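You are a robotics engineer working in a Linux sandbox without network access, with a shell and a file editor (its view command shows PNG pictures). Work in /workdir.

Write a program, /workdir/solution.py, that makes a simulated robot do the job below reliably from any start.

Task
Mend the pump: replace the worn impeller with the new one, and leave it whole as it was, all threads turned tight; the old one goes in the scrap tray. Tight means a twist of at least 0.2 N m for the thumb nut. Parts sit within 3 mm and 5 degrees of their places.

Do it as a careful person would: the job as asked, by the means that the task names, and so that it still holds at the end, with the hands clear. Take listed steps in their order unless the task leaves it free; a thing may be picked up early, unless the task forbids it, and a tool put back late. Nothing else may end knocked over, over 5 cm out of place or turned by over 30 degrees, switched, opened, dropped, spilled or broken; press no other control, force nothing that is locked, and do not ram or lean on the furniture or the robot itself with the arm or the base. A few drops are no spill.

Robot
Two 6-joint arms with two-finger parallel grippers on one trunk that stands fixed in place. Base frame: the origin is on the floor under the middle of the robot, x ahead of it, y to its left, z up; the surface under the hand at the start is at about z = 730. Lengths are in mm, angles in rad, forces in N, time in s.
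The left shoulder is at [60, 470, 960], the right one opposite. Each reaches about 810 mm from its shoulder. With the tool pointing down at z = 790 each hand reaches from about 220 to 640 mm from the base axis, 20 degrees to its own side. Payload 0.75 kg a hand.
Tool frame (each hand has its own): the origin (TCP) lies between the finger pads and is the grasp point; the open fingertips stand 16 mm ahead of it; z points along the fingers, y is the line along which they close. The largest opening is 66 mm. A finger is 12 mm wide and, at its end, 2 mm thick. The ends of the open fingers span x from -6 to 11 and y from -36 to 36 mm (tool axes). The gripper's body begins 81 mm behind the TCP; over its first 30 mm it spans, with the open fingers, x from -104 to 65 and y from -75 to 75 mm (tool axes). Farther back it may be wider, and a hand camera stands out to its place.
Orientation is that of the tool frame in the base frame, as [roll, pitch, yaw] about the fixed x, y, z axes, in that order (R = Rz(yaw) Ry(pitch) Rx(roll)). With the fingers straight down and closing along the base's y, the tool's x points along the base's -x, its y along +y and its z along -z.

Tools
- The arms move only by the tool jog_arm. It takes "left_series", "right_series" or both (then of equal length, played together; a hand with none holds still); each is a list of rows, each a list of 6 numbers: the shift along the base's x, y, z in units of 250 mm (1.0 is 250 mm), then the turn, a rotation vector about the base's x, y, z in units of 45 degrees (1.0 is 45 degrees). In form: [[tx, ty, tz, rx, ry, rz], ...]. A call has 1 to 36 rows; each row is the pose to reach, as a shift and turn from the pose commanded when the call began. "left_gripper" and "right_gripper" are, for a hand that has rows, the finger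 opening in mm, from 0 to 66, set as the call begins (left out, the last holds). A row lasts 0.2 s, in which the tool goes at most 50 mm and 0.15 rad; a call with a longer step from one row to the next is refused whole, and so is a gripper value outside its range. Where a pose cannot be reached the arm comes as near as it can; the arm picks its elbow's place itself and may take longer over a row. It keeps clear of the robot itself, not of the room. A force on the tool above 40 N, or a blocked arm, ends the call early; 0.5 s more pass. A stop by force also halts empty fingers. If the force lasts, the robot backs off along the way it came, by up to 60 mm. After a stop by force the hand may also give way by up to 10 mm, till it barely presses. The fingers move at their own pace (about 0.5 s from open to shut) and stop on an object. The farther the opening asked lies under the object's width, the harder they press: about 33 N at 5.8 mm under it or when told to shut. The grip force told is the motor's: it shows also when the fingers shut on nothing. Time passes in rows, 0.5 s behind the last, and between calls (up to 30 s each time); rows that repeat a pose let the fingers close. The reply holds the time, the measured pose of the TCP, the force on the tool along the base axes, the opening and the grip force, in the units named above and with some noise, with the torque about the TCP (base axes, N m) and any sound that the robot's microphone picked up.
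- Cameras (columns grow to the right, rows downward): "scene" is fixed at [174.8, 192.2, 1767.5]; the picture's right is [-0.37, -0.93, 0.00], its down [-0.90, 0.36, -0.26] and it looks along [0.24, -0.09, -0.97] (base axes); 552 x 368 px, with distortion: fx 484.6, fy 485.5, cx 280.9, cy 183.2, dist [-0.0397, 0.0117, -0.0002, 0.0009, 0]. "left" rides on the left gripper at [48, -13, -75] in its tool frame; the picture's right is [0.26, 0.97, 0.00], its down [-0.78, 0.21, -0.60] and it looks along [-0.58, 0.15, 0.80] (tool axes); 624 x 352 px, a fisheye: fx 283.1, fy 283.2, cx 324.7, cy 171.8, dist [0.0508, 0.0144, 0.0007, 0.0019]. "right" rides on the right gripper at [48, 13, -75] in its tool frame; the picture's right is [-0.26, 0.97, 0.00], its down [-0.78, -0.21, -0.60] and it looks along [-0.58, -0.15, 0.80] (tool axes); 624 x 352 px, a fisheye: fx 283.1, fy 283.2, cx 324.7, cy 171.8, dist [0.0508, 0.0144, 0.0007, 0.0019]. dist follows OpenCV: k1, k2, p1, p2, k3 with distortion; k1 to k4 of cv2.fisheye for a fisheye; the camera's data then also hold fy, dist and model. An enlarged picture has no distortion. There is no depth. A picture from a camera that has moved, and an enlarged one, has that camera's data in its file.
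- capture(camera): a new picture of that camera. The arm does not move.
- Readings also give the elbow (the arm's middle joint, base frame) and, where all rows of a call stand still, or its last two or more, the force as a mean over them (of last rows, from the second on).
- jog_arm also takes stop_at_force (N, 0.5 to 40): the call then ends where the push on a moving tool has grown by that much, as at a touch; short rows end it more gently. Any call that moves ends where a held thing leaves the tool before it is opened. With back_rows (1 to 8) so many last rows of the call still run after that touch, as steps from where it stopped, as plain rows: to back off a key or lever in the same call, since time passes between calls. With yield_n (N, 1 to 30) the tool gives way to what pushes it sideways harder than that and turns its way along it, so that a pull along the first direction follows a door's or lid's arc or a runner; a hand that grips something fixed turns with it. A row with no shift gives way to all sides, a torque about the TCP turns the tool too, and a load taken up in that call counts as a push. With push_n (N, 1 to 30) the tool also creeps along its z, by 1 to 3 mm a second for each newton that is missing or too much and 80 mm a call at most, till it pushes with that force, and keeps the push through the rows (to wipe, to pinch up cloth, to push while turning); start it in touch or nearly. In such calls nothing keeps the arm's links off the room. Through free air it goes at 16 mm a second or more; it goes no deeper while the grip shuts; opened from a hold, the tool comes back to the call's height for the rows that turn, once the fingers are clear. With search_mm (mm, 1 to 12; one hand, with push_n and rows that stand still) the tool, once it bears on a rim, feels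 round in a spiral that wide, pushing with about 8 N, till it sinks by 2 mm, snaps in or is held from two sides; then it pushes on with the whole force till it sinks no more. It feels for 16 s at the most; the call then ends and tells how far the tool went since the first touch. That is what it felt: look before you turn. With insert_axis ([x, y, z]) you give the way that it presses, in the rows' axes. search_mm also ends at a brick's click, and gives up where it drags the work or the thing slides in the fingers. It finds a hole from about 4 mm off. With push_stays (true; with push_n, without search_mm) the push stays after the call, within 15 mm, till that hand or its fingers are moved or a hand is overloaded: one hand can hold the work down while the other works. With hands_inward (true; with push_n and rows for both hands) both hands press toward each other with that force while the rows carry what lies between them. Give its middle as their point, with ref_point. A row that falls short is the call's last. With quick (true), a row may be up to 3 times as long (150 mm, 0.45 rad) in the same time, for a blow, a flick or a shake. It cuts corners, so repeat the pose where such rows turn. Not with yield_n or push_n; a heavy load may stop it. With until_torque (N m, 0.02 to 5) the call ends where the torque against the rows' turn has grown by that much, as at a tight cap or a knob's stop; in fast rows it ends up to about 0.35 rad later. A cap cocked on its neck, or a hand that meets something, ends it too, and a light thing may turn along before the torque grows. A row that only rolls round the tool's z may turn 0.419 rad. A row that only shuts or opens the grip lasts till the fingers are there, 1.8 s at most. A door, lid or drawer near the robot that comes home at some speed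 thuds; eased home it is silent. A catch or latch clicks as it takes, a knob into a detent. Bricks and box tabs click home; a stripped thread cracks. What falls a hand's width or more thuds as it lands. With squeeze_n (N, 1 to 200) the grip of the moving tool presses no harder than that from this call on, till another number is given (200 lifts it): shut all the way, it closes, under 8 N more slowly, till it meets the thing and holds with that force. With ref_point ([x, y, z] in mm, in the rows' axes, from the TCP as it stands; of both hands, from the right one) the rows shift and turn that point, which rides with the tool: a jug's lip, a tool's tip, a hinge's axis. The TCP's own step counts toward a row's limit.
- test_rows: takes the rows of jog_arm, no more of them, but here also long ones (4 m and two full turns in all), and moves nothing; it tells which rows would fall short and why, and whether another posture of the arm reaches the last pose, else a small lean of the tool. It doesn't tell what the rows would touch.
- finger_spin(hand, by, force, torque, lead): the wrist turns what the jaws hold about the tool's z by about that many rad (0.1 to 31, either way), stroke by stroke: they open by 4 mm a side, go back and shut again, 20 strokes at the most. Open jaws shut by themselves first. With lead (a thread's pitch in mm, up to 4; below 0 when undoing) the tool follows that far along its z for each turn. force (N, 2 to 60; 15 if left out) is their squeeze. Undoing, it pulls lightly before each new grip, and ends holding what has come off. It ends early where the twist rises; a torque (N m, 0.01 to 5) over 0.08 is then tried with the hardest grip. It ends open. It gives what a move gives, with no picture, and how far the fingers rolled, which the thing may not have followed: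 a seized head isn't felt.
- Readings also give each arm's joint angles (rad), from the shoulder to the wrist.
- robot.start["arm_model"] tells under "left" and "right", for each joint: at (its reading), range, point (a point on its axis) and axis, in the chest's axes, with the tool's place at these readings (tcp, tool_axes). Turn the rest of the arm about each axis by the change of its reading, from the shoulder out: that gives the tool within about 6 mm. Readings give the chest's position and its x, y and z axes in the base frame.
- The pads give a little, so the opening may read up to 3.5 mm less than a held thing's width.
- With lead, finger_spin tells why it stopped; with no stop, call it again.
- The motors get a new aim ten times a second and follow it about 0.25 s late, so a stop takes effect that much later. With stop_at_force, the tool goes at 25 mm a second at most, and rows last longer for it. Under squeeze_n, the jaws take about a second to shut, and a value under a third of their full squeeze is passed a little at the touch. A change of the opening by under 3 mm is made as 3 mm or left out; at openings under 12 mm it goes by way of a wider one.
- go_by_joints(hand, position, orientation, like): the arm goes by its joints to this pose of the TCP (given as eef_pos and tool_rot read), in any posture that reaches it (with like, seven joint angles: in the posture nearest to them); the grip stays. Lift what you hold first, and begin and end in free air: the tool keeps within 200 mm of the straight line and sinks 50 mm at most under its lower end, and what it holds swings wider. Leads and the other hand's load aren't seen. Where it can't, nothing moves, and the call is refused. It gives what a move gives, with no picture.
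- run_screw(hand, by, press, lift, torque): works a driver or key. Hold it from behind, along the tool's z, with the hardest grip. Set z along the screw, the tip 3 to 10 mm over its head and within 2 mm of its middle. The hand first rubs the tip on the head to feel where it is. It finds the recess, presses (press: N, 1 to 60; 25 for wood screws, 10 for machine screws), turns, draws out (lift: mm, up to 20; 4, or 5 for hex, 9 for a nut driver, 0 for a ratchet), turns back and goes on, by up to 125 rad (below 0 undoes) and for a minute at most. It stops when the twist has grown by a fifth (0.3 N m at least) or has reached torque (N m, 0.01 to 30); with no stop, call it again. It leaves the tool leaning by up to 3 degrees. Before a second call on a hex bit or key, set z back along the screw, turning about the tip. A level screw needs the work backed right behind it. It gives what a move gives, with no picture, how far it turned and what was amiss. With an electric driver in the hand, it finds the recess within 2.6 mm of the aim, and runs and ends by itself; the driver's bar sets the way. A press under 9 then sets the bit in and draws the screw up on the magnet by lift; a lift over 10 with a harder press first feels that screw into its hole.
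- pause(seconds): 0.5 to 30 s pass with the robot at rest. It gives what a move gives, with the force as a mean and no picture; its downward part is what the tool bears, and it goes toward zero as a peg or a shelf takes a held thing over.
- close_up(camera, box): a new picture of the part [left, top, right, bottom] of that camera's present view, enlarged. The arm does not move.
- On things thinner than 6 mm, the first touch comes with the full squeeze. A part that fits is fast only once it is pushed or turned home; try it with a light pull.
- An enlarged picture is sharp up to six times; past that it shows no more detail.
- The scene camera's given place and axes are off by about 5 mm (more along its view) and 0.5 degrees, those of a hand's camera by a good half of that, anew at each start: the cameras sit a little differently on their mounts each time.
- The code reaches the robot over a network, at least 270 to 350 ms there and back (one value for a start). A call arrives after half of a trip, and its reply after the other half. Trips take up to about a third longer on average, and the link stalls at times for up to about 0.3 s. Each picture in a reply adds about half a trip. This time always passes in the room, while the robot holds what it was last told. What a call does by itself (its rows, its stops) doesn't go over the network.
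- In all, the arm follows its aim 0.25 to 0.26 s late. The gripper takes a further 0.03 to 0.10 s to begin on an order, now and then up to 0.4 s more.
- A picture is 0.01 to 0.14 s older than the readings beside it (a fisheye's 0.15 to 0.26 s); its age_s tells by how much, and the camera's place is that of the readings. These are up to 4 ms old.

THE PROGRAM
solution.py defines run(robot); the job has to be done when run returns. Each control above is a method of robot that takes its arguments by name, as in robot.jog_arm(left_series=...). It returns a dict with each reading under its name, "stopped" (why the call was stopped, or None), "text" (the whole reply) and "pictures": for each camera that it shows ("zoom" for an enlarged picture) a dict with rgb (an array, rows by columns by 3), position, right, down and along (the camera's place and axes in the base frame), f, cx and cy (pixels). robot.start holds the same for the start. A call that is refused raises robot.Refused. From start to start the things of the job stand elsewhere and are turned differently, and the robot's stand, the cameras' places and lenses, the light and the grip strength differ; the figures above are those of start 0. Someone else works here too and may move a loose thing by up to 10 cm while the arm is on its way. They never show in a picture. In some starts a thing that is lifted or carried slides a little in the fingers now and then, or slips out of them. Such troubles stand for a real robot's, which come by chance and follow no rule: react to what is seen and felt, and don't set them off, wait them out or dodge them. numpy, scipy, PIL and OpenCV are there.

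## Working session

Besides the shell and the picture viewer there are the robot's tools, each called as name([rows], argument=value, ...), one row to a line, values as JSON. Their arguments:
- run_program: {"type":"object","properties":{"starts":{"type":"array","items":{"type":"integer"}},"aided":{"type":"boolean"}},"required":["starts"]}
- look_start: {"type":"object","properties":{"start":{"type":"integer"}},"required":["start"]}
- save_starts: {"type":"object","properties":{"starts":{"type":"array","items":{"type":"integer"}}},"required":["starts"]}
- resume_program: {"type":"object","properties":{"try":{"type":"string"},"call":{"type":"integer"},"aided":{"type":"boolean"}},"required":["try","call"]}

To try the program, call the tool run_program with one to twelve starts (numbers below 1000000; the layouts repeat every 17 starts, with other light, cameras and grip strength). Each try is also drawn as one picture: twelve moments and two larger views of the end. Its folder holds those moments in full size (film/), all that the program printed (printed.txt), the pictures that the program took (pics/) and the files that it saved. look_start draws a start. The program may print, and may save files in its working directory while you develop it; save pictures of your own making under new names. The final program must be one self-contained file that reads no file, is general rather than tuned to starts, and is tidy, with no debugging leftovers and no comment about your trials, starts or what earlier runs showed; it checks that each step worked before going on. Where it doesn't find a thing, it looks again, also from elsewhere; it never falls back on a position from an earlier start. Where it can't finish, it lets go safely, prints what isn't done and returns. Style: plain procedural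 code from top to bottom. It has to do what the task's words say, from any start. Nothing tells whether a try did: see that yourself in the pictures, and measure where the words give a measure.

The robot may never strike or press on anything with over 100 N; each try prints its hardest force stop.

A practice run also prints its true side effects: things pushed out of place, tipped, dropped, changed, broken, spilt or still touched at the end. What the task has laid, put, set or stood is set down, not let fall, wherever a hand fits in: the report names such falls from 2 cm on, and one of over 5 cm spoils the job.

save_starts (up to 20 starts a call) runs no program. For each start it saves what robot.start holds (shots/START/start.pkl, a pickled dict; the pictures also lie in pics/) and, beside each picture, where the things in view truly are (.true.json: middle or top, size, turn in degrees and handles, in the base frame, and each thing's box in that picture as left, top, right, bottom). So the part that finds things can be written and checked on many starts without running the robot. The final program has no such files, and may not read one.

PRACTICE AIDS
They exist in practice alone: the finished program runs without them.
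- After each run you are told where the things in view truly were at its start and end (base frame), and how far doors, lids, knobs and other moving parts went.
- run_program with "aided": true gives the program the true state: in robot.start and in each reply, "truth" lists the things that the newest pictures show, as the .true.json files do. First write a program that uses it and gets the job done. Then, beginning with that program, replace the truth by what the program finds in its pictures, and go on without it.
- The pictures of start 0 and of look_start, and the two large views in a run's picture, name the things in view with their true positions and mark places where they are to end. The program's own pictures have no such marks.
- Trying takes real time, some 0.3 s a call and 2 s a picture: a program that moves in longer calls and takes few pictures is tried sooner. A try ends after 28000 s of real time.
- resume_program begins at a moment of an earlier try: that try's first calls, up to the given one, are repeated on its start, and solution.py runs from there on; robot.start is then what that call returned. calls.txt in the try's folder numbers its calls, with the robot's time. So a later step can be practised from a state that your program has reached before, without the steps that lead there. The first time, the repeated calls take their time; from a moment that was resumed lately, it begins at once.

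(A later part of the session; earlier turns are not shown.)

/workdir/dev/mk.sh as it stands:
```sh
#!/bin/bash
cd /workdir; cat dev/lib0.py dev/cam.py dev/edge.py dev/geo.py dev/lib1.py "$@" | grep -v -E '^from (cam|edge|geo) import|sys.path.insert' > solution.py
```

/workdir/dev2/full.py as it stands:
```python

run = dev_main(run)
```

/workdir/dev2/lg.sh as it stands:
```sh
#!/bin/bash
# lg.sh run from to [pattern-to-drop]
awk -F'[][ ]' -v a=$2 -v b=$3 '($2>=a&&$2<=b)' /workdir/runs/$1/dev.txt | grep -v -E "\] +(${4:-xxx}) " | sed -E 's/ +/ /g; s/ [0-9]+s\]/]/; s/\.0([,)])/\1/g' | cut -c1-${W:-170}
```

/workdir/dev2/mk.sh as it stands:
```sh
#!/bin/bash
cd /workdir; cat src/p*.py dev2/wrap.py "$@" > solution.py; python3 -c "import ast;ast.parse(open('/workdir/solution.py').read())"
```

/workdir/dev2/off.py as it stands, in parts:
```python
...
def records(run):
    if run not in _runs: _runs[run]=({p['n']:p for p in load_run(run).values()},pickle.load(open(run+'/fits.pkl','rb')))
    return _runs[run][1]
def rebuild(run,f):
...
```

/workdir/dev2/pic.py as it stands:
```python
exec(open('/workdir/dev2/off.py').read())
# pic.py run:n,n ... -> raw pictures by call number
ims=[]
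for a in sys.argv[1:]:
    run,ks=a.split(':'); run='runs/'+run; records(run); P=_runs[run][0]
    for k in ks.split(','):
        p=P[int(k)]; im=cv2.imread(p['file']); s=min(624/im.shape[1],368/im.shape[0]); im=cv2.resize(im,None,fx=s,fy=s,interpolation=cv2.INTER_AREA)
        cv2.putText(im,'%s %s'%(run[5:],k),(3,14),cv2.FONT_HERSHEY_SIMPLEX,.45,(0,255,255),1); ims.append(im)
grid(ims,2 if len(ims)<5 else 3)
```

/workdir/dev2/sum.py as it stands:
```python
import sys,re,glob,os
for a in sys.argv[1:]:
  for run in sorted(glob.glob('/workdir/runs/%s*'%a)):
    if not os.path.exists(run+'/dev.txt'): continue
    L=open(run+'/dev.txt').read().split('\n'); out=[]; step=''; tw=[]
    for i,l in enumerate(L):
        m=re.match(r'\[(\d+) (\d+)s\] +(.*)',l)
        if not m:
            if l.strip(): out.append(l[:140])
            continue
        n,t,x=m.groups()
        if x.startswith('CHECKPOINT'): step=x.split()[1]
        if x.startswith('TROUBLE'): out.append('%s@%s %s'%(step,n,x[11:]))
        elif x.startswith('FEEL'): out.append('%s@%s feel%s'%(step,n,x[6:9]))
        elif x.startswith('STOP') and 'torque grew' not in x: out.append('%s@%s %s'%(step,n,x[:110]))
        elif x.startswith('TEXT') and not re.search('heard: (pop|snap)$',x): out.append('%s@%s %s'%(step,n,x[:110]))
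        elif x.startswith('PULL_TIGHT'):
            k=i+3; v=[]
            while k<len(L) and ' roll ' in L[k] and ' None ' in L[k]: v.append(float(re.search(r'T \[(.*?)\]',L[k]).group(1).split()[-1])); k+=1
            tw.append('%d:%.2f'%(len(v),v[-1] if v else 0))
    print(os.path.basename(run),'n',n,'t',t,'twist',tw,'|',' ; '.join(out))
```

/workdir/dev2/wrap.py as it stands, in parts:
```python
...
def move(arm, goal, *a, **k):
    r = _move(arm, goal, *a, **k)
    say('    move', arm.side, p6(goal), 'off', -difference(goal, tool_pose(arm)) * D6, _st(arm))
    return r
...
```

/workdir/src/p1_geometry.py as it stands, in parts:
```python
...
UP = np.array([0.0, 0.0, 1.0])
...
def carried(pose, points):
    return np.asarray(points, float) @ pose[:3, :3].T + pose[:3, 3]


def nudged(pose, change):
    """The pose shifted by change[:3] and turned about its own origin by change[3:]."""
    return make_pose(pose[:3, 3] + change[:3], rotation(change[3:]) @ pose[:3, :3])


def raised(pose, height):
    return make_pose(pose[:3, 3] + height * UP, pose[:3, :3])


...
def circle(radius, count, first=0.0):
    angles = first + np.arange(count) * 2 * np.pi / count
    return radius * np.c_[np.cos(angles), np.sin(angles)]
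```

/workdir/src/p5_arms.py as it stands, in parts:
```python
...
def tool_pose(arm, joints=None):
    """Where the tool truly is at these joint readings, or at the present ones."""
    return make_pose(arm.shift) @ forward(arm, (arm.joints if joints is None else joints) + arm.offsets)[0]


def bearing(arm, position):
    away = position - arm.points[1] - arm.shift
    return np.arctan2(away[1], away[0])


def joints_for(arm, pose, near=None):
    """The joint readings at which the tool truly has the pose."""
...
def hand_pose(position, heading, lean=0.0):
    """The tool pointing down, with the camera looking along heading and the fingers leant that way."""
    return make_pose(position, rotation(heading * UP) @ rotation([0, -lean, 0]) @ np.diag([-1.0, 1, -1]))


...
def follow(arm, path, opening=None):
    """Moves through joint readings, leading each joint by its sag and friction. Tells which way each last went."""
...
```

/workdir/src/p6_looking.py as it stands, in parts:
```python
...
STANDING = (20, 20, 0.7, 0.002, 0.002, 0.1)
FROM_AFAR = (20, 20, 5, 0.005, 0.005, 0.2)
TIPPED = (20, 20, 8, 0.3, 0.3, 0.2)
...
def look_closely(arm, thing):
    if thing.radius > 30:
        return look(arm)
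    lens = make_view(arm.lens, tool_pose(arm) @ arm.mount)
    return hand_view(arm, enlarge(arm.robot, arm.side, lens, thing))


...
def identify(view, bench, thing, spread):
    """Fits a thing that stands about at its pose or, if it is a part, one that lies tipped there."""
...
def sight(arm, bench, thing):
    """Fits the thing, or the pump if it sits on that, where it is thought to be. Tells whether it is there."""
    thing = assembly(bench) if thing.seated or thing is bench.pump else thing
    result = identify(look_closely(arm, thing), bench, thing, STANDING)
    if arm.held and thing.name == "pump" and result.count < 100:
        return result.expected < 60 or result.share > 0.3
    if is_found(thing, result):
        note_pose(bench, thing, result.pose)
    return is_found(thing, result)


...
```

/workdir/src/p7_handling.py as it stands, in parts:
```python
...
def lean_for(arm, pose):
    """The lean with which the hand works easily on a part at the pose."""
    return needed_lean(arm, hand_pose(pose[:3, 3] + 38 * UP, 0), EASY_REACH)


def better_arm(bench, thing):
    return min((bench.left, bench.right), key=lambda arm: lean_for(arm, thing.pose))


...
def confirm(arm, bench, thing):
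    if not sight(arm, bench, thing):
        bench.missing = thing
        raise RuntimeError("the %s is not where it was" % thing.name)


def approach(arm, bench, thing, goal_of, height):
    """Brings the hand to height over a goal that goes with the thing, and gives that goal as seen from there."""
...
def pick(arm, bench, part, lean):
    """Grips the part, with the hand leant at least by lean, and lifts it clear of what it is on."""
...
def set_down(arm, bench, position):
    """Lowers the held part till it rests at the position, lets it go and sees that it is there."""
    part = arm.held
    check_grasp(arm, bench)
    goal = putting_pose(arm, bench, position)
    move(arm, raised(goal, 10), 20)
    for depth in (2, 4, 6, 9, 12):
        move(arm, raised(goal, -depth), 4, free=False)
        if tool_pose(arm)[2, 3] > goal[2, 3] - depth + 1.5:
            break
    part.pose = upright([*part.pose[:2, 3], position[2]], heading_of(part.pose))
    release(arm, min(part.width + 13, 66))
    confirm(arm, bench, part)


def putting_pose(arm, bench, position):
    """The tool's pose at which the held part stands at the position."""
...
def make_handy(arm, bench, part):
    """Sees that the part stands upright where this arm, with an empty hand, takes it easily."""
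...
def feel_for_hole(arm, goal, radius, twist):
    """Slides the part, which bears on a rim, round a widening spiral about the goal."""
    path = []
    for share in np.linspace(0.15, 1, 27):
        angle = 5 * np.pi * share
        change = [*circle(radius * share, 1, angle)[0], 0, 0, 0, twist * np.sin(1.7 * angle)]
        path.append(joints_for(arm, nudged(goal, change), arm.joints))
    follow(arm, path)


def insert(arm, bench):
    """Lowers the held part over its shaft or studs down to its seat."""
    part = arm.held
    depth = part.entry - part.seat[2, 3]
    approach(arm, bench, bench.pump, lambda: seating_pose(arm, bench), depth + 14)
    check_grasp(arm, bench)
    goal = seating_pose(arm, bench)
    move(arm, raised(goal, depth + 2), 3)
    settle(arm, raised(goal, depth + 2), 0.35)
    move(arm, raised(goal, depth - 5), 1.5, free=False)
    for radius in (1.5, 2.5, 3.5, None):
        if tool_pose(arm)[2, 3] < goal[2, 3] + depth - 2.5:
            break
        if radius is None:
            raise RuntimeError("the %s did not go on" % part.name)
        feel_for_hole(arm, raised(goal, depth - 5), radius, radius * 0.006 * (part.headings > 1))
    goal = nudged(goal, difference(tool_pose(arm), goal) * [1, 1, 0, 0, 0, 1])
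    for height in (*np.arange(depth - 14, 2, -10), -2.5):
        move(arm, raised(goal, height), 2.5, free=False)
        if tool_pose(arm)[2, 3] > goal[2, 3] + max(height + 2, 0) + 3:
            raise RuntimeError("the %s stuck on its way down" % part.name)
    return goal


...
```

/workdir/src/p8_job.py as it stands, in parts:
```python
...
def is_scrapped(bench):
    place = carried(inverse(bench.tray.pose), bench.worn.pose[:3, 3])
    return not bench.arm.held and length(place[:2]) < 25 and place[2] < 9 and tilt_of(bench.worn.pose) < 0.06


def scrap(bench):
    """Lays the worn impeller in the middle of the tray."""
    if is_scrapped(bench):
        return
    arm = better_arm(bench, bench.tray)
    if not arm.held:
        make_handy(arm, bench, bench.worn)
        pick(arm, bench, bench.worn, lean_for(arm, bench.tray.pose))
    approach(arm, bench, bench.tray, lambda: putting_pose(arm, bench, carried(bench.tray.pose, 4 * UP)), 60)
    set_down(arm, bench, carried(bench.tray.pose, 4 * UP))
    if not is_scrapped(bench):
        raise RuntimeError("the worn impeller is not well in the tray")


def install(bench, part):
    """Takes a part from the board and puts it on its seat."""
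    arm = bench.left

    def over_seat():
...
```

```bash
cd /workdir && python3 - <<'E'
def sub(p,a,b):
    s=open(p).read(); assert s.count(a)==1,(p,a,s.count(a)); open(p,'w').write(s.replace(a,b))
p='src/p6_looking.py'
sub(p,"""FROM_AFAR = (""","""HALF_HIDDEN = (2, 2, 0.7, 0.002, 0.002, 0.02)
FROM_AFAR = (""")
sub(p,"""    result = identify(look_closely(arm, thing), bench, thing, STANDING)
    if arm.held and thing.name == "pump" and result.count < 100:
        return result.expected < 60 or result.share > 0.3
""","""    result = identify(look_closely(arm, thing), bench, thing, HALF_HIDDEN if arm.held else STANDING)
    if arm.held and result.count < 70:
        return result.expected < 40 or result.share > 0.3
""")
p='src/p7_handling.py'
sub(p,"""    move(arm, raised(goal, 10), 20)
    for depth in (2, 4, 6, 9, 12):
""","""    move(arm, raised(goal, 27), 20)
    for height in (18, 9):
        move(arm, raised(goal, height), 4, free=False)
        if tool_pose(arm)[2, 3] > goal[2, 3] + height + 4.5:
            raise RuntimeError("something is in the way of the %s" % part.name)
    for depth in (2, 4, 6, 9, 12):
""")
sub(p,'''    """Slides the part, which bears on a rim, round a widening spiral about the goal."""
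    path = []
    for share in np.linspace(0.15, 1, 27):
        angle = 5 * np.pi * share
        change = [*circle(radius * share, 1, angle)[0], 0, 0, 0, twist * np.sin(1.7 * angle)]
        path.append(joints_for(arm, nudged(goal, change), arm.joints))
    follow(arm, path)
''','''    """Slides the part, which bears on a rim, once round the goal and back to it, twisting it to and fro."""
    changes = [[*point, 0, 0, 0, twist * np.sin(1.1 * index)] for index, point in enumerate(circle(radius, 12, 4 * radius))]
    follow(arm, [joints_for(arm, nudged(goal, change), arm.joints) for change in [*changes, changes[0], np.zeros(6)]])
''')
sub(p,"""    for radius in (1.5, 2.5, 3.5, None):
""","""    for radius in (1.0, 1.5, 2.0, 2.5, 3.0, 3.5, 4.0, None):
""")
sub(p,"radius * 0.006 * (part.headings > 1))","radius * 0.005 * (part.headings > 1))")
p='src/p8_job.py'
sub(p,'''    """Lays the worn impeller in the middle of the tray."""
    if is_scrapped(bench):
        return
    arm = better_arm(bench, bench.tray)
    if not arm.held:
        make_handy(arm, bench, bench.worn)
        pick(arm, bench, bench.worn, lean_for(arm, bench.tray.pose))
    approach(arm, bench, bench.tray, lambda: putting_pose(arm, bench, carried(bench.tray.pose, 4 * UP)), 60)
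    set_down(arm, bench, carried(bench.tray.pose, 4 * UP))
    if not is_scrapped(bench):
''','''    """Lays the worn impeller in the middle of the tray."""
    arm = better_arm(bench, bench.tray)

    def in_tray(back=0.0):
        pose = putting_pose(arm, bench, carried(bench.tray.pose, 4 * UP))
        return nudged(pose, [*back * pose[:2, 0], 0, 0, 0, 0])

    if not is_scrapped(bench):
        make_handy(arm, bench, bench.worn)
        pick(arm, bench, bench.worn, lean_for(arm, bench.tray.pose))
        approach(arm, bench, bench.tray, lambda: in_tray(BACK), 65)
        move(arm, raised(in_tray(), 50))
        set_down(arm, bench, carried(bench.tray.pose, 4 * UP))
    approach(bench.arm, bench, bench.tray, lambda: hand_pose(bench.tray.pose[:3, 3], bearing(bench.arm, bench.tray.pose[:3, 3])), 130)
    confirm(bench.arm, bench, bench.worn)
    if not is_scrapped(bench):
'''.replace("in_tray(BACK)","in_tray(20)"))
E
python3 - <<'E'
exec(open('/workdir/dev2/off.py').read())
print(hand_pose([0,0,0],0.0))
v,b,t=rebuild('runs/021_start3',[f for f in records('runs/021_start3') if f['k']==61][0]); print(v.pose, t.pose[:3,3], v.hiding[0].pose)
E
```

```text
[[-1.  0.  0.  0.]
 [ 0.  1.  0.  0.]
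 [ 0.  0. -1.  0.]
 [ 0.  0.  0.  1.]]
[[ -0.17   0.75   0.63 418.66]
 [  0.99   0.12   0.12 -39.47]
 [  0.02   0.65  -0.76 905.34]
 [  0.     0.     0.     1.  ]] [473.57 -30.17 742.  ] [[ -0.91  -0.41   0.05 472.86]
 [ -0.41   0.91   0.02 -30.67]
 [ -0.06  -0.    -1.   832.91]
 [  0.     0.     0.     1.  ]]
```

```bash
cd /workdir && dev2/mk.sh dev2/full.py
```

```text
(no output)
```

run_program(starts=[3,5,6,7,8], aided=true)

```text
start 3: the program ran to its end; ended at 658 s after 301 calls; force stops 0; side effects: none; picture: runs/022_start3/film.png
truly, at the start (base frame, mm): new impeller middle [624.0, -146.0, 752.0], turned -8.0 degrees; pump cover middle [479.0, 130.0, 852.0], turned -90.0 degrees; inlet strainer middle [479.0, 130.0, 863.0], turned -90.0 degrees; thumb nut middle [479.0, 196.0, 858.0], turned -90.0 degrees; thumb nut middle [479.0, 64.0, 858.0], turned -90.0 degrees; scrap tray top [480.0, -37.0, 746.0], turned 93.0 degrees; coolant pump middle [486.0, 130.0, 802.0], turned -90.0 degrees; scrap tray middle [480.0, -37.0, 754.0], turned 93.0 degrees; pump board middle [459.0, 130.0, 742.0], turned -90.0 degrees
truly, at the end (base frame, mm): new impeller middle [663.0, -233.0, 741.0], turned -58.0 degrees; pump cover middle [531.0, 435.0, 754.0], turned -90.0 degrees; inlet strainer middle [395.0, 434.0, 759.0], turned -90.0 degrees; hub cap middle [552.0, 309.0, 749.0], turned -58.0 degrees; thumb nut middle [479.0, 309.0, 750.0], turned 1.0 degrees; thumb nut middle [410.0, 310.0, 750.0], turned 53.0 degrees; worn impeller middle [480.0, -37.0, 757.0], turned -144.0 degrees; scrap tray top [480.0, -37.0, 746.0], turned 93.0 degrees
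Trouble: the new impeller slipped out of the fingers.
Trouble: the new impeller is not where it was.
Trouble: the new impeller is not where it was.
Trouble: the new impeller did not come off.
Trouble: the new impeller is not where it was.
Trouble: the new impeller is not where it was.
Not done: fit the new impeller; press on the hub cap; fit the cover; fit the strainer; tighten the right thumb nut; tighten the left thumb nut.

start 5: the program ran to its end; ended at 1150 s after 540 calls; force stops 0; side effects: none; picture: runs/022_start5/film.png
truly, at the start (base frame, mm): new impeller middle [538.0, -184.0, 753.0], turned 43.0 degrees; pump cover middle [429.0, 130.0, 852.0], turned -90.0 degrees; inlet strainer middle [429.0, 130.0, 863.0], turned -90.0 degrees; thumb nut middle [429.0, 196.0, 858.0], turned -90.0 degrees; thumb nut middle [429.0, 64.0, 858.0], turned -90.0 degrees; scrap tray top [339.0, -140.0, 746.0], turned -90.0 degrees; coolant pump middle [436.0, 130.0, 802.0], turned -90.0 degrees; pump board middle [409.0, 130.0, 742.0], turned -90.0 degrees; scrap tray middle [339.0, -140.0, 754.0], turned -90.0 degrees; leaflet middle [713.0, 110.0, 863.0], turned -86.0 degrees
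truly, at the end (base frame, mm): pump cover middle [430.0, 129.0, 852.0], turned -90.0 degrees; inlet strainer middle [430.0, 129.0, 863.0], turned -90.0 degrees; thumb nut middle [429.0, 196.0, 858.0], turned -83.0 degrees; thumb nut middle [430.0, 64.0, 858.0], turned -132.0 degrees; worn impeller middle [338.0, -140.0, 757.0], turned -120.0 degrees; scrap tray top [339.0, -140.0, 746.0], turned -90.0 degrees
Trouble: the worn impeller is not where it was.
The pump is mended.

start 6: the program ran to its end; ended at 1172 s after 515 calls; force stops 0; side effects: none; picture: runs/022_start6/film.png
truly, at the start (base frame, mm): new impeller middle [474.0, -146.0, 753.0], turned 95.0 degrees; pump cover middle [429.0, 130.0, 852.0], turned -90.0 degrees; inlet strainer middle [429.0, 130.0, 863.0], turned -90.0 degrees; thumb nut middle [429.0, 196.0, 858.0], turned -90.0 degrees; thumb nut middle [429.0, 64.0, 858.0], turned -90.0 degrees; scrap tray top [339.0, -140.0, 746.0], turned -90.0 degrees; scrap tray middle [339.0, -140.0, 754.0], turned -90.0 degrees; coolant pump middle [436.0, 130.0, 802.0], turned -90.0 degrees; pump board middle [409.0, 130.0, 742.0], turned -90.0 degrees
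truly, at the end (base frame, mm): pump cover middle [429.0, 130.0, 852.0], turned -89.0 degrees; inlet strainer middle [430.0, 130.0, 863.0], turned -90.0 degrees; thumb nut middle [428.0, 196.0, 858.0], turned -16.0 degrees; thumb nut middle [429.0, 64.0, 858.0], turned -78.0 degrees; worn impeller middle [339.0, -140.0, 757.0], turned -124.0 degrees; scrap tray top [339.0, -140.0, 746.0], turned -90.0 degrees
The pump is mended.

start 7: the program ran to its end; ended at 1160 s after 514 calls; force stops 0; side effects: none; picture: runs/022_start7/film.png
truly, at the start (base frame, mm): new impeller middle [442.0, -59.0, 753.0], turned -92.0 degrees; pump cover middle [479.0, 80.0, 852.0], turned -90.0 degrees; inlet strainer middle [479.0, 80.0, 863.0], turned -90.0 degrees; thumb nut middle [479.0, 146.0, 858.0], turned -90.0 degrees; thumb nut middle [479.0, 14.0, 858.0], turned -90.0 degrees; scrap tray top [389.0, -190.0, 746.0], turned -90.0 degrees; scrap tray middle [389.0, -190.0, 754.0], turned -90.0 degrees; coolant pump middle [486.0, 80.0, 802.0], turned -90.0 degrees; pump board middle [459.0, 80.0, 742.0], turned -90.0 degrees
truly, at the end (base frame, mm): pump cover middle [478.0, 79.0, 852.0], turned -90.0 degrees; inlet strainer middle [478.0, 80.0, 863.0], turned -90.0 degrees; thumb nut middle [478.0, 146.0, 858.0], turned -27.0 degrees; thumb nut middle [479.0, 14.0, 858.0], turned 7.0 degrees; worn impeller middle [390.0, -186.0, 757.0], turned -119.0 degrees; scrap tray top [389.0, -190.0, 746.0], turned -90.0 degrees
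The pump is mended.

start 8: the program ran to its end; ended at 1030 s after 471 calls; force stops 0; side effects: none; picture: runs/022_start8/film.png
truly, at the start (base frame, mm): new impeller middle [505.0, -166.0, 753.0], turned -71.0 degrees; pump cover middle [429.0, 130.0, 852.0], turned -90.0 degrees; inlet strainer middle [429.0, 130.0, 863.0], turned -90.0 degrees; thumb nut middle [429.0, 196.0, 858.0], turned -90.0 degrees; thumb nut middle [429.0, 64.0, 858.0], turned -90.0 degrees; scrap tray top [339.0, -140.0, 746.0], turned -90.0 degrees; scrap tray middle [339.0, -140.0, 754.0], turned -90.0 degrees; coolant pump middle [436.0, 130.0, 802.0], turned -90.0 degrees; pump board middle [409.0, 130.0, 742.0], turned -90.0 degrees
truly, at the end (base frame, mm): new impeller middle [505.0, -166.0, 753.0], turned -71.0 degrees; pump cover middle [481.0, 435.0, 754.0], turned -90.0 degrees; inlet strainer middle [345.0, 435.0, 759.0], turned -90.0 degrees; hub cap middle [500.0, 309.0, 749.0], turned -78.0 degrees; thumb nut middle [429.0, 308.0, 750.0], turned 22.0 degrees; thumb nut middle [359.0, 308.0, 750.0], turned 41.0 degrees; worn impeller middle [299.0, 11.0, 753.0], turned -60.0 degrees; scrap tray top [339.0, -140.0, 746.0], turned -90.0 degrees
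Trouble: the scrap tray is not where it was.
Trouble: the scrap tray is not to be found.
Trouble: the scrap tray is not to be found.
Trouble: the scrap tray is not to be found.
Trouble: the scrap tray is not to be found.
Trouble: the scrap tray is not to be found.
Not done: lay the worn impeller in the scrap tray; fit the new impeller; press on the hub cap; fit the cover; fit the strainer; tighten the right thumb nut; tighten the left thumb nut.
```

```bash
cd /workdir; python3 dev2/sum.py 022
```

```text
022_start3 n 301 t 658 twist [] | 07@248 STOP stopped in row 7 (right hand): the held thing left the tool; the commanded pose is now the measured one ; 07@248 TEXT stopped in row 7 (right hand): the held thing left the tool; the commanded pose is now the measured one ; 07@249 park the new impeller slipped out of the fingers ; 07@258 pick the new impeller is not where it was ; 07@267 pick the new impeller is not where it was ; 07@284 pick the new impeller did not come off ; 07@289 pick the new impeller is not where it was ; 07@299 pick the new impeller is not where it was
022_start5 n 540 t 1150 twist ['14:0.40', '10:0.37'] | 06@211 pick the worn impeller is not where it was ; 10@381 feel1.0 ; 10@382 feel1.5 ; 11@408 feel1.0 ; 11@409 feel1.5 ; 12@487 feel1.0
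022_start6 n 515 t 1172 twist ['6:0.37', '9:0.40'] | 08@308 feel1.0 ; 11@393 feel1.0 ; 12@464 feel1.0 ; 12@465 feel1.5
022_start7 n 514 t 1160 twist ['9:0.38', '12:0.34'] | 
022_start8 n 471 t 1030 twist [] | 06@271 scrap the scrap tray is not where it was ; 06@310 search the scrap tray is not to be found ; 06@347 search the scrap tray is not to be found ; 06@384 search the scrap tray is not to be found ; 06@421 search the scrap tray is not to be found ; 06@458 search the scrap tray is not to be found
```

```bash
cd /workdir && dev2/lg.sh 022_start3 232 300 "settle" | awk '!/ fit / || !seen[$1]++' | cut -c1-160; dev2/lg.sh 022_start8 262 290 "move|settle|fingers"
```

```text
[232] fit 59 worn impeller share 0.85 n 105 (475.3 -28.5 746.3 | h -59.6 tilt -0.0 0) moved [ 0.56 -0.28 0.34 -0. -0.01 -3.08] [(480, -37, 757, -144, 0)]
[233] move right (473.6 -30.2 872.0 | h 47.5 tilt 0.0 0) off [-0.05 -0.89 -1.96 1.77 -1.68 -0.06] F [ 5.6 7. -0.3] T [-0.13 0.09 0.01] w 65.9 0
[234] fit 60 scrap tray share 0.62 n 117 (475.6 -29.8 741.8 | h -86.4 tilt -0.0 0) moved [ 2. 0.33 -0.21 -0. -0.01 0.6 ] [(480, -37, 754, 93, 0)]
[235] fit 61 worn impeller share 0.62 n 86 (476.0 -27.6 746.5 | h -58.1 tilt -0.0 -0) moved [ 0.65 0.9 0.19 0.01 -0.01 1.52] [(480, -37, 757, -144, 0)]
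[235] CHECKPOINT 07 call 235
[235] INSTALL new impeller
[235] PARK right new impeller
[235] PICK right new impeller
[236] move right (474.2 -30.2 924.0 | h 47.4 tilt 2.1 2) off [-0.12 -0.94 -0.74 2.15 -2.01 0.03] F [-4.1 -3.8 -1.7] T [ 0.1 -0.12 0. ] w 65.9 0
[237] move right (618.0 -140.4 924.0 | h 8.2 tilt 14.9 2.1) off [ 1.13 0.39 12.8 2.53 -4.09 -0.16] F [-8.9 -5.3 -1.2] T [ 0.03 -0.08 0. ] w 65.9 0
[238] move right (618.0 -140.4 812.4 | h 8.2 tilt 14.9 2.1) off [ 0.52 -0.12 0.11 -0.04 -0.13 -0.15] F [ 5.7 3.9 -0.7] T [-0.06 0.07 -0.01] w 65.9 0
[239] fit 63 new impeller share 0.56 n 77 (619.1 -133.9 743.5 | h -0.6 tilt 15.9 -0.2) moved [ 3.29 6.11 1.5 0.18 0.29 -0.16] [(624, -146, 752, -8, 17)]
[240] move right (621.0 -134.4 787.8 | h 8.5 tilt 16.5 2.5) off [-0.62 -0.68 -3.89 -0.1 0.2 -0.15] F [ 8.7 5.9 -0.9] T [-0.05 0.15 -0.07] w 33.1 0
[241] move right (621.0 -134.4 771.8 | h 8.5 tilt 16.5 2.5) off [ 1.12 -0.29 3.89 -0.05 -0.14 -0.18] F [-6.2 -4.3 0.7] T [ 0.04 -0.12 0.05] w 33.1 0
[246] fingers 0 F [8.1 5.7 2.4] T [-0.09 0.09 -0.04] w 18.2 32
[247] move right (622.0 -133.5 785.9 | h 8.6 tilt 17.4 3.3) off [-2.21 -1.32 -6.59 -0.33 0.35 0.04] F [ 6.9 4.4 -3.5] T [-0.08 0.06 -0.06] w 18.2 32
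[248] STOP stopped in row 7 (right hand): the held thing left the tool; the commanded pose is now the measured one
[248] TEXT stopped in row 7 (right hand): the held thing left the tool; the commanded pose is now the measured one
[249] TROUBLE in park the new impeller slipped out of the fingers
[249] RECOVER
[250] fingers 32 F [-4.9 -3.1 -1.6] T [ 0.03 -0.19 0.03] w 31.9 0
[251] move right (617.2 -134.1 917.0 | h 8.5 tilt 18.3 3.9) off [-0.7 0.36 -6.87 -0.13 0.5 0.24] F [ 7.9 6.1 -0.3] T [-0.08 0.07 -0.05] w 31.9 0
[252] move right (616.5 -133.7 924.0 | h 8.7 tilt 17.8 3.9) off [-0.46 0.8 -3.86 0.34 -0.36 0.31] F [ 7.8 5.2 -0.1] T [-0.1 0.11 -0.04] w 31.9 0
[252] SEARCH new impeller
[252] SPOT_FROM_HAND right new impeller
[253] move right (564.0 -165.6 964.0 | h 31.8 tilt 0.0 0) off [ 0.93 -0.22 13.32 2.98 -4.8 -0.07] F [-1.6 -0.9 0.9] T [0.02 0.06 0.04] w 65.9 0
[255] fit 69 new impeller share 0.53 n 86 (631.2 -139.4 743.2 | h -0.0 tilt 0.0 -0) moved [ 6.86 0.84 1.19 0.01 0.01 -0. ] [(633, -150, 750, -19, 14)]
[255] INSTALL new impeller
[255] PARK right new impeller
[255] PICK right new impeller
[256] move right (628.1 -141.3 975.2 | h 30.7 tilt 16.2 9.6) off [ -1.34 0.71 -13.23 2.04 -3.31 0.13] F [-0.7 -0.6 -1.9] T [ 0.11 -0.12 0. ] w 65.9 0
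[257] move right (628.1 -141.3 812.9 | h 30.7 tilt 16.2 9.6) off [-0.02 -0.55 1.58 -0.01 -0.06 -0.09] F [ 3.5 1.1 -0.8] T [-0.03 -0.04 0.01] w 65.9 0
[258] fit 75 new impeller share 0.06 n 7 (626.0 -140.6 742.0 | h -0.0 tilt -0.0 -0) moved [-5.2 -1.2 -0. 0. -0. 0. ] [(662, -233, 741, -56, 0)]
[258] TROUBLE in pick the new impeller is not where it was
[258] RECOVER
[259] fingers 73.9 F [ 2.4 1.2 -1.5] T [ 0. -0.05 0. ] w 65.9 0
[260] move right (628.0 -141.7 834.7 | h 30.6 tilt 16.3 9.6) off [-2.08 -0.7 -3.19 0.05 0.03 -0.05] F [ 8.9 4.9 -0.2] T [-0.11 0.09 0.02] w 65.9 0
[261] move right (625.9 -142.4 924.0 | h 30.5 tilt 16.3 9.6) off [-0.63 0.78 12.55 0.65 -0.67 -0. ] F [2.3 1.4 1.8] T [-0.08 0.11 0. ] w 65.9 0
[261] SEARCH new impeller
[261] SPOT_FROM_HAND right new impeller
[262] move right (579.6 -170.0 964.0 | h 30.7 tilt 0.0 0) off [-0.35 1.34 6.35 4.48 -7.25 0.12] F [4.2 3.2 2.2] T [-0.14 0.09 -0.05] w 65.9 0
[264] fit 81 new impeller share 0.87 n 139 (657.4 -221.2 741.1 | h -2.5 tilt -0.0 0) moved [ 1. -1.24 -0.87 -0.01 -0.03 -2.54] [(662, -233, 741, -56, 0)]
[264] INSTALL new impeller
[264] PARK right new impeller
[264] PICK right new impeller
[265] move right (654.8 -222.3 970.1 | h 23.2 tilt 13.5 5.8) off [ 0.01 -1.37 6.09 2.18 -5.09 -0.11] F [-6.5 -2.9 -2.7] T [ 0.04 -0.16 0.01] w 65.9 0
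[266] move right (654.8 -222.3 813.1 | h 23.2 tilt 13.5 5.8) off [-0.56 0.65 2.51 0.15 -0.11 -0. ] F [-7.6 -1.7 -1.7] T [ 0.06 -0.12 0. ] w 65.9 0
[267] fit 82 new impeller share 0.24 n 29 (657.6 -221.6 742.0 | h -2.5 tilt 0.0 0) moved [ 0.17 -0.44 -0.03 -0. 0. -0. ] [(662, -233, 741, -56, 0)]
[267] TROUBLE in pick the new impeller is not where it was
[267] RECOVER
[268] fingers 73.9 F [-5.4 -2.9 -1. ] T [ 0.03 -0.12 0.03] w 65.9 0
[269] move right (654.2 -221.4 836.3 | h 23.1 tilt 13.8 6) off [-0.42 -0.25 -3.38 -0.04 0.11 -0.04] F [ 9.3 2.8 -0.2] T [-0.05 0.1 -0.01] w 65.9 0
[270] move right (653.8 -221.7 924.0 | h 23.1 tilt 13.6 5.9) off [-0.06 0.65 -7.48 0.28 -0.63 0.16] F [7.9 3.8 1.8] T [-0.08 0.14 -0.03] w 65.9 0
[270] SEARCH new impeller
[270] SPOT_FROM_HAND right new impeller
[271] move right (602.2 -244.8 964.0 | h 23.2 tilt 0.0 0) off [ 0.29 -0.12 1.53 1.84 -3.93 -0.02] F [-3.3 -1.5 -1.5] T [ 0. -0.03 0.01] w 65.9 0
[273] fit 88 new impeller share 0.87 n 142 (660.3 -222.5 741.2 | h 2.9 tilt -0.0 -0) moved [-0.23 1.76 -0.79 0.01 -0.03 2.9 ] [(662, -233, 741, -56, 0)]
[273] INSTALL new impeller
[273] PARK right new impeller
[273] PICK right new impeller
[274] move right (657.6 -223.7 965.8 | h 22.9 tilt 14.3 6.1) off [ 0.22 -0.58 -0.52 1.53 -4.13 0.01] F [-5.7 -3.7 -2.3] T [ 0.03 -0.14 0. ] w 65.9 0
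[275] move right (657.6 -223.7 813.1 | h 22.9 tilt 14.3 6.1) off [-0.89 -0.79 -1.96 0.12 0.24 -0.02] F [-3.7 -1.6 -0.7] T [-0.05 0. 0. ] w 65.9 0
[276] fit 89 new impeller share 0.26 n 31 (657.7 -221.5 742.0 | h 2.9 tilt 0.0 -0) moved [-2.65 1.03 -0.03 0. 0. 0. ] [(662, -233, 741, -56, 0)]
[277] move right (659.1 -222.6 779.8 | h 46.0 tilt 10.8 11.2) off [-1.63 -0.51 -2.38 -0.13 0.27 0.01] F [-2.9 -1.2 -1.2] T [ 0. -0.08 -0.02] w 33.1 0
[278] move right (659.1 -222.6 763.8 | h 46.0 tilt 10.8 11.2) off [ 0.55 -0.2 -0.11 0.04 -0.13 -0.03] F [-2.7 -0.7 -1. ] T [ 0.08 -0.13 -0.01] w 33.1 0
[279] fingers 0 F [-7.3 -2.3 0.4] T [ 0.04 -0.18 0. ] w 19.0 32
[280] move right (659.1 -223.3 775.0 | h 46.1 tilt 10.8 11.2) off [-3.1 -1.31 -9.96 -0.31 0.83 0.25] F [-2.6 -0.4 -3.5] T [ 0. -0.1 -0.01] w 18.8 34
[281] move right (659.1 -223.3 764.0 | h 46.1 tilt 10.8 11.2) off [ 0.78 0.22 2.5 0.01 -0.16 0.21] F [-10.1 -2.7 -0.8] T [ 0.05 -0.09 -0.02] w 18.6 33
[282] fingers 33 F [-6.8 -2.4 -1.1] T [ 0.02 -0.11 -0.04] w 32.7 0
[283] move right (660.4 -223.2 779.1 | h 46.3 tilt 11.0 11.3) off [ 0.29 0.83 -2.58 -0.08 0.08 0.16] F [-3.1 -1.1 -1.4] T [-0.01 -0.17 -0.01] w 32.7 0
[284] move right (660.4 -223.2 809.1 | h 46.3 tilt 11.0 11.3) off [ 1.07 0.09 1.91 -0.13 -0.23 0.07] F [ 5.8 3.1 -0.4] T [-0.05 0.14 0.04] w 65.7 0
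[284] TROUBLE in pick the new impeller did not come off
[284] RECOVER
[285] fingers 73.7 F [ 5.7 0.6 -0.7] T [-0.07 0.16 0.07] w 65.7 0
[286] move right (661.4 -223.2 831.1 | h 46.5 tilt 11.2 11.2) off [-0.26 -0.37 -1.07 0.07 0.16 -0.1 ] F [ 8. 2.8 -0.5] T [-0.03 0.16 0.02] w 65.7 0
[287] move right (661.2 -223.6 924.0 | h 46.3 tilt 11.1 11.2) off [ 0.64 0.55 -3.08 0.86 -2.65 -0.08] F [ 0.2 -0.1 -1.4] T [0.02 0. 0. ] w 65.7 0
[287] INSTALL new impeller
[287] PARK right new impeller
[287] PICK right new impeller
[288] move right (660.2 -222.8 808.3 | h 46.0 tilt 11.0 11.4) off [ 0.6 -0.24 2.54 -0.02 -0.2 -0.03] F [0.7 0.9 0.2] T [-0.04 0.05 0.01] w 65.7 0
[289] fit 95 new impeller share 0.49 n 33 (662.1 -218.9 731.0 | h 9.6 tilt 3.6 -1.3) moved [ 0.94 2.99 -6.32 5.17 -0.06 -0.03] [(663, -233, 741, -58, 0)]
[289] TROUBLE in pick the new impeller is not where it was
[289] RECOVER
[290] fingers 73.7 F [ 1. -0.9 0.8] T [0.02 0.02 0. ] w 65.7 0
[291] move right (660.8 -222.8 831.0 | h 46.0 tilt 11.2 11.4) off [-1.48 -1.19 -4.17 -0.04 0.19 0.32] F [-4.1 -0.8 -1.5] T [ 0.03 -0.16 -0.01] w 65.7 0
[292] move right (659.4 -224.0 924.0 | h 46.3 tilt 11.0 11.4) off [ -0.34 -0.82 -13.84 0.74 -1.19 -0.14] F [11.4 4.4 -0.3] T [-0.06 0.09 0. ] w 65.7 0
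[292] SEARCH new impeller
[292] SPOT_FROM_HAND right new impeller
[293] move right (659.0 -224.8 924.0 | h 46.2 tilt 12.1 12.1) off [-0.44 0.88 4.12 0.72 -1.43 0.37] F [5.2 1.9 0.3] T [-0.03 0.12 -0.02] w 65.7 0
[294] move right (605.9 -245.3 964.0 | h 23.0 tilt 0.0 0) off [-0.1 0.28 -0.31 2.03 -4.71 -0.17] F [-6.3 -1.9 -2.1] T [ 0.05 -0.12 0. ] w 65.7 0
[296] fit 101 new impeller share 0.88 n 143 (660.8 -222.3 741.2 | h -2.5 tilt -0.0 -0) moved [-0.4 -0.44 -0.85 0.01 -0.02 -2.48] [(663, -233, 741, -58, 0)]
[296] INSTALL new impeller
[296] PARK right new impeller
[296] PICK right new impeller
[297] move right (658.0 -223.4 965.0 | h 22.9 tilt 14.3 6.1) off [ -1.01 0.06 -12.53 1.38 -3.2 0.1 ] F [-2.4 -0.1 -2.1] T [ 0.05 -0.13 0.03] w 65.7 0
[298] move right (658.0 -223.4 813.1 | h 22.9 tilt 14.3 6.1) off [ 0. -1.02 -2.57 0.02 0.2 -0.1 ] F [ 9. 2.6 -0.4] T [-0.07 0.13 -0.01] w 65.7 0
[299] fit 102 new impeller share 0.26 n 31 (657.8 -221.7 742.0 | h -2.5 tilt -0.0 0) moved [-3.01 0.56 -0.01 -0. -0. 0. ] [(663, -233, 741, -58, 0)]
[299] TROUBLE in pick the new impeller is not where it was
[299] CHECKPOINT 08 call 299
[299] WITHDRAW
[300] move right (657.8 -224.8 924.0 | h 22.7 tilt 14.1 6) off [-0.17 0.36 13.84 0.94 -1.87 -0.05] F [-9.2 -3.8 -1.3] T [-0.02 -0.1 -0.02] w 65.7 0
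[271] fit 107 scrap tray share 0.08 n 9 (348.5 -162.7 742.4 | h -89.7 tilt -0.0 -0) moved [ 3.99 0.27 0.37 0.01 -0. -0.73] [(339, -140, 754, -90, 0)]
[271] TROUBLE in scrap the scrap tray is not where it was
[271] RECOVER
[273] SEARCH scrap tray
[273] SPOT_FROM_HAND right scrap tray
[275] SPOT_FROM_HAND right scrap tray
[277] SPOT_FROM_HAND right scrap tray
[280] SPOT_FROM_AFAR scrap tray
[282] fit 108 scrap tray share 0.34 n 59 (344.3 -140.5 742.7 | h -0.7 tilt -0.0 -0) moved [ 5.41 -8.36 0.7 0. -0.01 -0.72] 
[282] fit 109 scrap tray share 0.35 n 61 (344.3 -140.1 742.7 | h -0.6 tilt -0.0 -0) moved [ 5.34 -7.91 0.69 0. -0.01 -8.08] 
[282] fit 110 scrap tray share 0.34 n 60 (344.2 -140.9 742.6 | h -0.9 tilt 0.0 -0) moved [ 5.27 -8.74 0.61 0.01 0. 6.55] 
[282] fit 111 scrap tray share 0.37 n 65 (340.2 -145.1 743.0 | h 90.9 tilt -0.0 -0) moved [ 1.26 -12.95 0.95 0. -0.02 0.87] 
[283] fit 112 scrap tray share 0.38 n 66 (340.3 -145.7 742.6 | h 91.0 tilt -0.0 0) moved [ 1.4 -8.21 0.56 -0. -0.03 0.96] 
[283] fit 113 scrap tray share 0.39 n 68 (340.4 -145.7 742.6 | h 91.0 tilt -0.0 -0) moved [ 1.42 -8.21 0.55 0. -0.03 -6.49] 
[283] fit 114 scrap tray share 0.39 n 68 (340.3 -145.8 742.6 | h 91.0 tilt -0.0 0) moved [ 1.42 -8.3 0.55 -0. -0.02 8.44] 
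[283] fit 115 scrap tray share 0.32 n 55 (344.5 -141.4 742.3 | h 179.5 tilt -0.0 -0) moved [ 5.6 -3.86 0.34 0. -0. -0.55] 
[284] fit 116 scrap tray share 0.15 n 31 (344.3 -130.2 742.3 | h 17.6 tilt 0.0 0) moved [ 0. -3.38 0.33 -0. 0. -4.86] 
[284] fit 117 scrap tray share 0.17 n 29 (356.4 -147.9 743.8 | h 29.8 tilt 0.0 -0) moved [ 12.15 -21.11 1.83 0. 0.01 -0.18] 
[284] fit 118 scrap tray share 0.35 n 61 (344.1 -140.0 743.2 | h -0.4 tilt -0.0 -0) moved [ -0.21 -13.22 1.17 0.01 -0.01 -15.48] 
[284] fit 119 scrap tray share 0.17 n 36 (351.7 -137.3 743.2 | h 107.5 tilt -0.0 -0) moved [ 7.37 -10.47 1.18 0. -0. -5.04] 
[284] SPOT_FROM_AFAR scrap tray
[286] fit 120 scrap tray share 0.33 n 57 (344.4 -140.8 742.7 | h -0.3 tilt 0.0 -0) moved [ 5.49 -8.65 0.74 0. 0.01 -0.3 ] 
[286] fit 121 scrap tray share 0.33 n 57 (344.4 -140.5 742.7 | h -0.6 tilt -0.0 -0) moved [ 5.44 -8.32 0.67 0. -0.01 -8. ] 
[286] fit 122 scrap tray share 0.33 n 58 (344.1 -140.7 742.7 | h -0.9 tilt 0.0 -0) moved [ 5.2 -8.59 0.65 0.01 0.01 6.5 ] 
[286] fit 123 scrap tray share 0.38 n 66 (340.3 -145.1 743.0 | h 91.0 tilt -0.0 -0) moved [ 1.34 -12.96 0.96 0. -0.01 0.96] 
[287] fit 124 scrap tray share 0.38 n 66 (340.3 -145.8 742.6 | h 91.0 tilt -0.0 -0) moved [ 1.37 -8.27 0.64 0. -0.01 0.99] 
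[287] fit 125 scrap tray share 0.38 n 67 (340.4 -145.8 742.6 | h 91.0 tilt -0.0 -0) moved [ 1.42 -8.28 0.59 0. -0.03 -6.46] 
[287] fit 126 scrap tray share 0.39 n 68 (340.4 -145.7 742.6 | h 90.9 tilt -0.0 0) moved [ 1.42 -8.19 0.56 -0. -0.02 8.39] 
[287] fit 127 scrap tray share 0.32 n 56 (344.5 -141.1 742.3 | h 179.4 tilt -0.0 -0) moved [ 5.58 -3.61 0.31 0. -0.01 -0.6 ] 
[288] fit 128 scrap tray share 0.15 n 33 (344.2 -130.0 742.5 | h 17.5 tilt 0.0 0) moved [-0.12 -3.26 0.45 -0. 0. -5. ] 
[288] fit 129 scrap tray share 0.17 n 29 (355.4 -147.0 744.2 | h 28.9 tilt 0.0 -0) moved [ 11.16 -20.26 2.24 0. 0.01 -1.03] 
[288] fit 130 scrap tray share 0.34 n 59 (344.0 -140.0 743.2 | h -0.5 tilt -0.0 -0) moved [ -0.3 -13.25 1.16 0.01 -0.01 -15.53] 
[288] fit 131 scrap tray share 0.18 n 37 (351.6 -137.3 743.2 | h 107.4 tilt -0.0 -0) moved [ 7.31 -10.5 1.21 0. -0. -5.14] 
[288] SPOT_FROM_HAND left scrap tray
[290] SPOT_FROM_HAND left scrap tray
```

```bash
cd /workdir && dev2/lg.sh 022_start8 0 10 "move|settle|fingers" | grep fit | head -8; dev2/lg.sh 022_start8 180 271 "move|settle|fingers" | awk '!/ fit / || !seen[$1]++' | cut -c1-160; python3 dev2/pic.py 022_start8:7,8,271,281,282
```

```text
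[6] fit 1 pump share 0.12 n 77 (542.2 277.5 740.2 | h -1.6 tilt 0.1 -0) moved [-0.34 23.97 -1.76 0. 0.09 -1.59] 
[6] fit 2 pump share 0.11 n 77 (565.7 237.4 743.8 | h 10.0 tilt -0.0 0) moved [ 23.24 -16.16 1.78 -0.02 -0.04 2.52] 
[6] fit 3 pump share 0.13 n 97 (564.9 239.1 744.4 | h -6.7 tilt -0.0 -0) moved [ 22.43 -14.43 2.44 0.01 -0.03 0.76] 
[6] fit 4 pump share 0.11 n 85 (544.7 242.2 744.3 | h 87.8 tilt 0.0 0) moved [ 2.18 -11.38 2.33 -0.02 0.03 -2.18] 
[7] fit 5 pump share 0.11 n 72 (548.9 257.3 742.7 | h 42.1 tilt -0.0 0) moved [17.15 3.73 0.73 -0. -0.01 -2.86] 
[7] fit 6 pump share 0.11 n 77 (535.9 260.9 741.4 | h 53.8 tilt -0.0 0) moved [ 4.15 7.38 -0.61 -0.01 -0.01 1.37] 
[7] fit 7 pump share 0.11 n 71 (522.1 256.9 742.1 | h 39.0 tilt -0.0 -0) moved [-9.64 3.37 0.07 0.04 -0.04 1.49] 
[7] fit 8 pump share 0.08 n 58 (542.7 264.7 741.2 | h 138.4 tilt 0.0 0) moved [10.9 11.11 -0.85 -0.01 0.01 3.43] 
[183] fit 84 strainer share 0.89 n 244 (334.8 441.5 742.1 | h 2.5 tilt 0.0 -0) moved [ 0.33 -0.19 0.12 0.01 0.01 0.07] [(345, 435, 759, -90, 0)]
[183] CHECKPOINT 04 call 183
[183] TAKE_OFF cover
[183] PARK left cover
[183] PICK left cover
[187] fit 85 pump share 0.82 n 197 (429.6 139.9 742.0 | h 2.3 tilt -0.0 0) moved [-0.24 0.04 -0.38 -0.01 -0.01 -0.06] [(436, 130, 802, -90, 0)]
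[195] SET_DOWN left
[195] CHECK_GRASP left
[196] fit 86 cover share 0.78 n 109 (468.5 447.3 771.5 | h 2.4 tilt -0.0 0.4) moved [ 0.05 -0.12 -0.13 -0.36 -0.25 0.1 ] [(479, 435, 783, -90, 0)]
[204] fit 88 cover share 0.90 n 138 (470.7 446.6 742.1 | h 2.3 tilt -0.0 0) moved [-0.07 0.09 0.11 -0.01 -0.02 0.17] [(481, 435, 754, -90, 0)]
[204] CHECKPOINT 05 call 204
[204] TAKE_OFF hub cap
[204] PARK left hub cap
[204] PICK left hub cap
[208] fit 89 pump share 0.81 n 286 (429.6 140.1 742.0 | h 2.6 tilt 0.0 0) moved [ 0.05 0.22 -0.01 -0.01 0.04 0.28] [(436, 130, 802, -90, 0)]
[212] TEXT heard: pop
[215] SET_DOWN left
[215] CHECK_GRASP left
[216] fit 90 hub cap share 0.91 n 78 (494.9 323.2 771.9 | h 13.7 tilt -0.0 -0.1) moved [ 0.68 -0.02 0.24 -0.08 -0.08 -0. ] [(500, 311, 779, -79, 0)]
[224] fit 92 hub cap share 0.98 n 108 (495.2 321.6 742.2 | h 14.0 tilt -0.0 0) moved [ 0.24 0.17 0.2 -0. -0.01 0. ] [(500, 309, 749, -78, 0)]
[224] CHECKPOINT 06 call 224
[224] SCRAP
[224] PARK left worn impeller
[224] PICK left worn impeller
[228] fit 93 pump share 0.72 n 234 (429.8 139.9 741.9 | h 2.5 tilt 0.0 0) moved [ 0.21 -0.21 -0.16 -0.03 0.01 -0.14] [(436, 130, 802, -90, 0)]
[239] SET_DOWN left
[239] CHECK_GRASP left
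[240] fit 94 worn impeller share 0.93 n 91 (303.8 13.4 768.8 | h -17.4 tilt 0.3 -0) moved [ 0.11 0.02 -0.21 -0.18 0.01 0.01] [(298, 7, 780, -110, 0)]
[248] fit 96 worn impeller share 0.88 n 117 (304.0 13.9 741.9 | h -19.2 tilt 0.0 0) moved [-0.25 -0.2 -0.15 -0. 0. -1.94] [(299, 8, 753, -110, 0)]
[252] fit 97 pump share 0.71 n 213 (438.8 118.2 730.0 | h 0.6 tilt -2.3 3.2) moved [ 8.93 -21.71 -11.87 -3.13 -2.37 -1.91] [(436, 130, 802, -90, 0)]
[254] fit 98 pump share 0.78 n 257 (432.0 138.6 742.3 | h 2.1 tilt -0.3 0.1) moved [ 2.21 -1.31 0.48 -0.07 -0.26 -0.37] [(436, 130, 802, -90, 0)]
[256] fit 99 pump share 0.82 n 194 (428.5 138.9 741.0 | h 2.6 tilt 0.2 -0.1) moved [-1.34 -1.01 -0.92 0.05 0.16 0.12] [(436, 130, 802, -90, 0)]
[258] fit 100 pump share 0.70 n 252 (431.6 139.3 741.6 | h 2.3 tilt -0.2 0) moved [ 1.75 -0.61 -0.31 -0.05 -0.2 -0.22] [(436, 130, 802, -90, 0)]
[258] calib right [ 0.99 -0.21 0.72 4.47 -1.6 -1.9 ] [23.78 -8.8 4.19] [-2.04 -0.24 -2.43 -0.11 -0.25 -0.12]
[258] PICK right worn impeller
[261] fit 106 worn impeller share 0.92 n 113 (304.0 11.5 741.7 | h -19.2 tilt -0.0 0) moved [ 0.03 -2.42 -0.11 -0.03 -0.01 -0.04] [(299, 8, 753, -110, 0)]
[271] fit 107 scrap tray share 0.08 n 9 (348.5 -162.7 742.4 | h -89.7 tilt -0.0 -0) moved [ 3.99 0.27 0.37 0.01 -0. -0.73] [(339, -140, 754, -90, 0)]
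[271] TROUBLE in scrap the scrap tray is not where it was
[271] RECOVER
```

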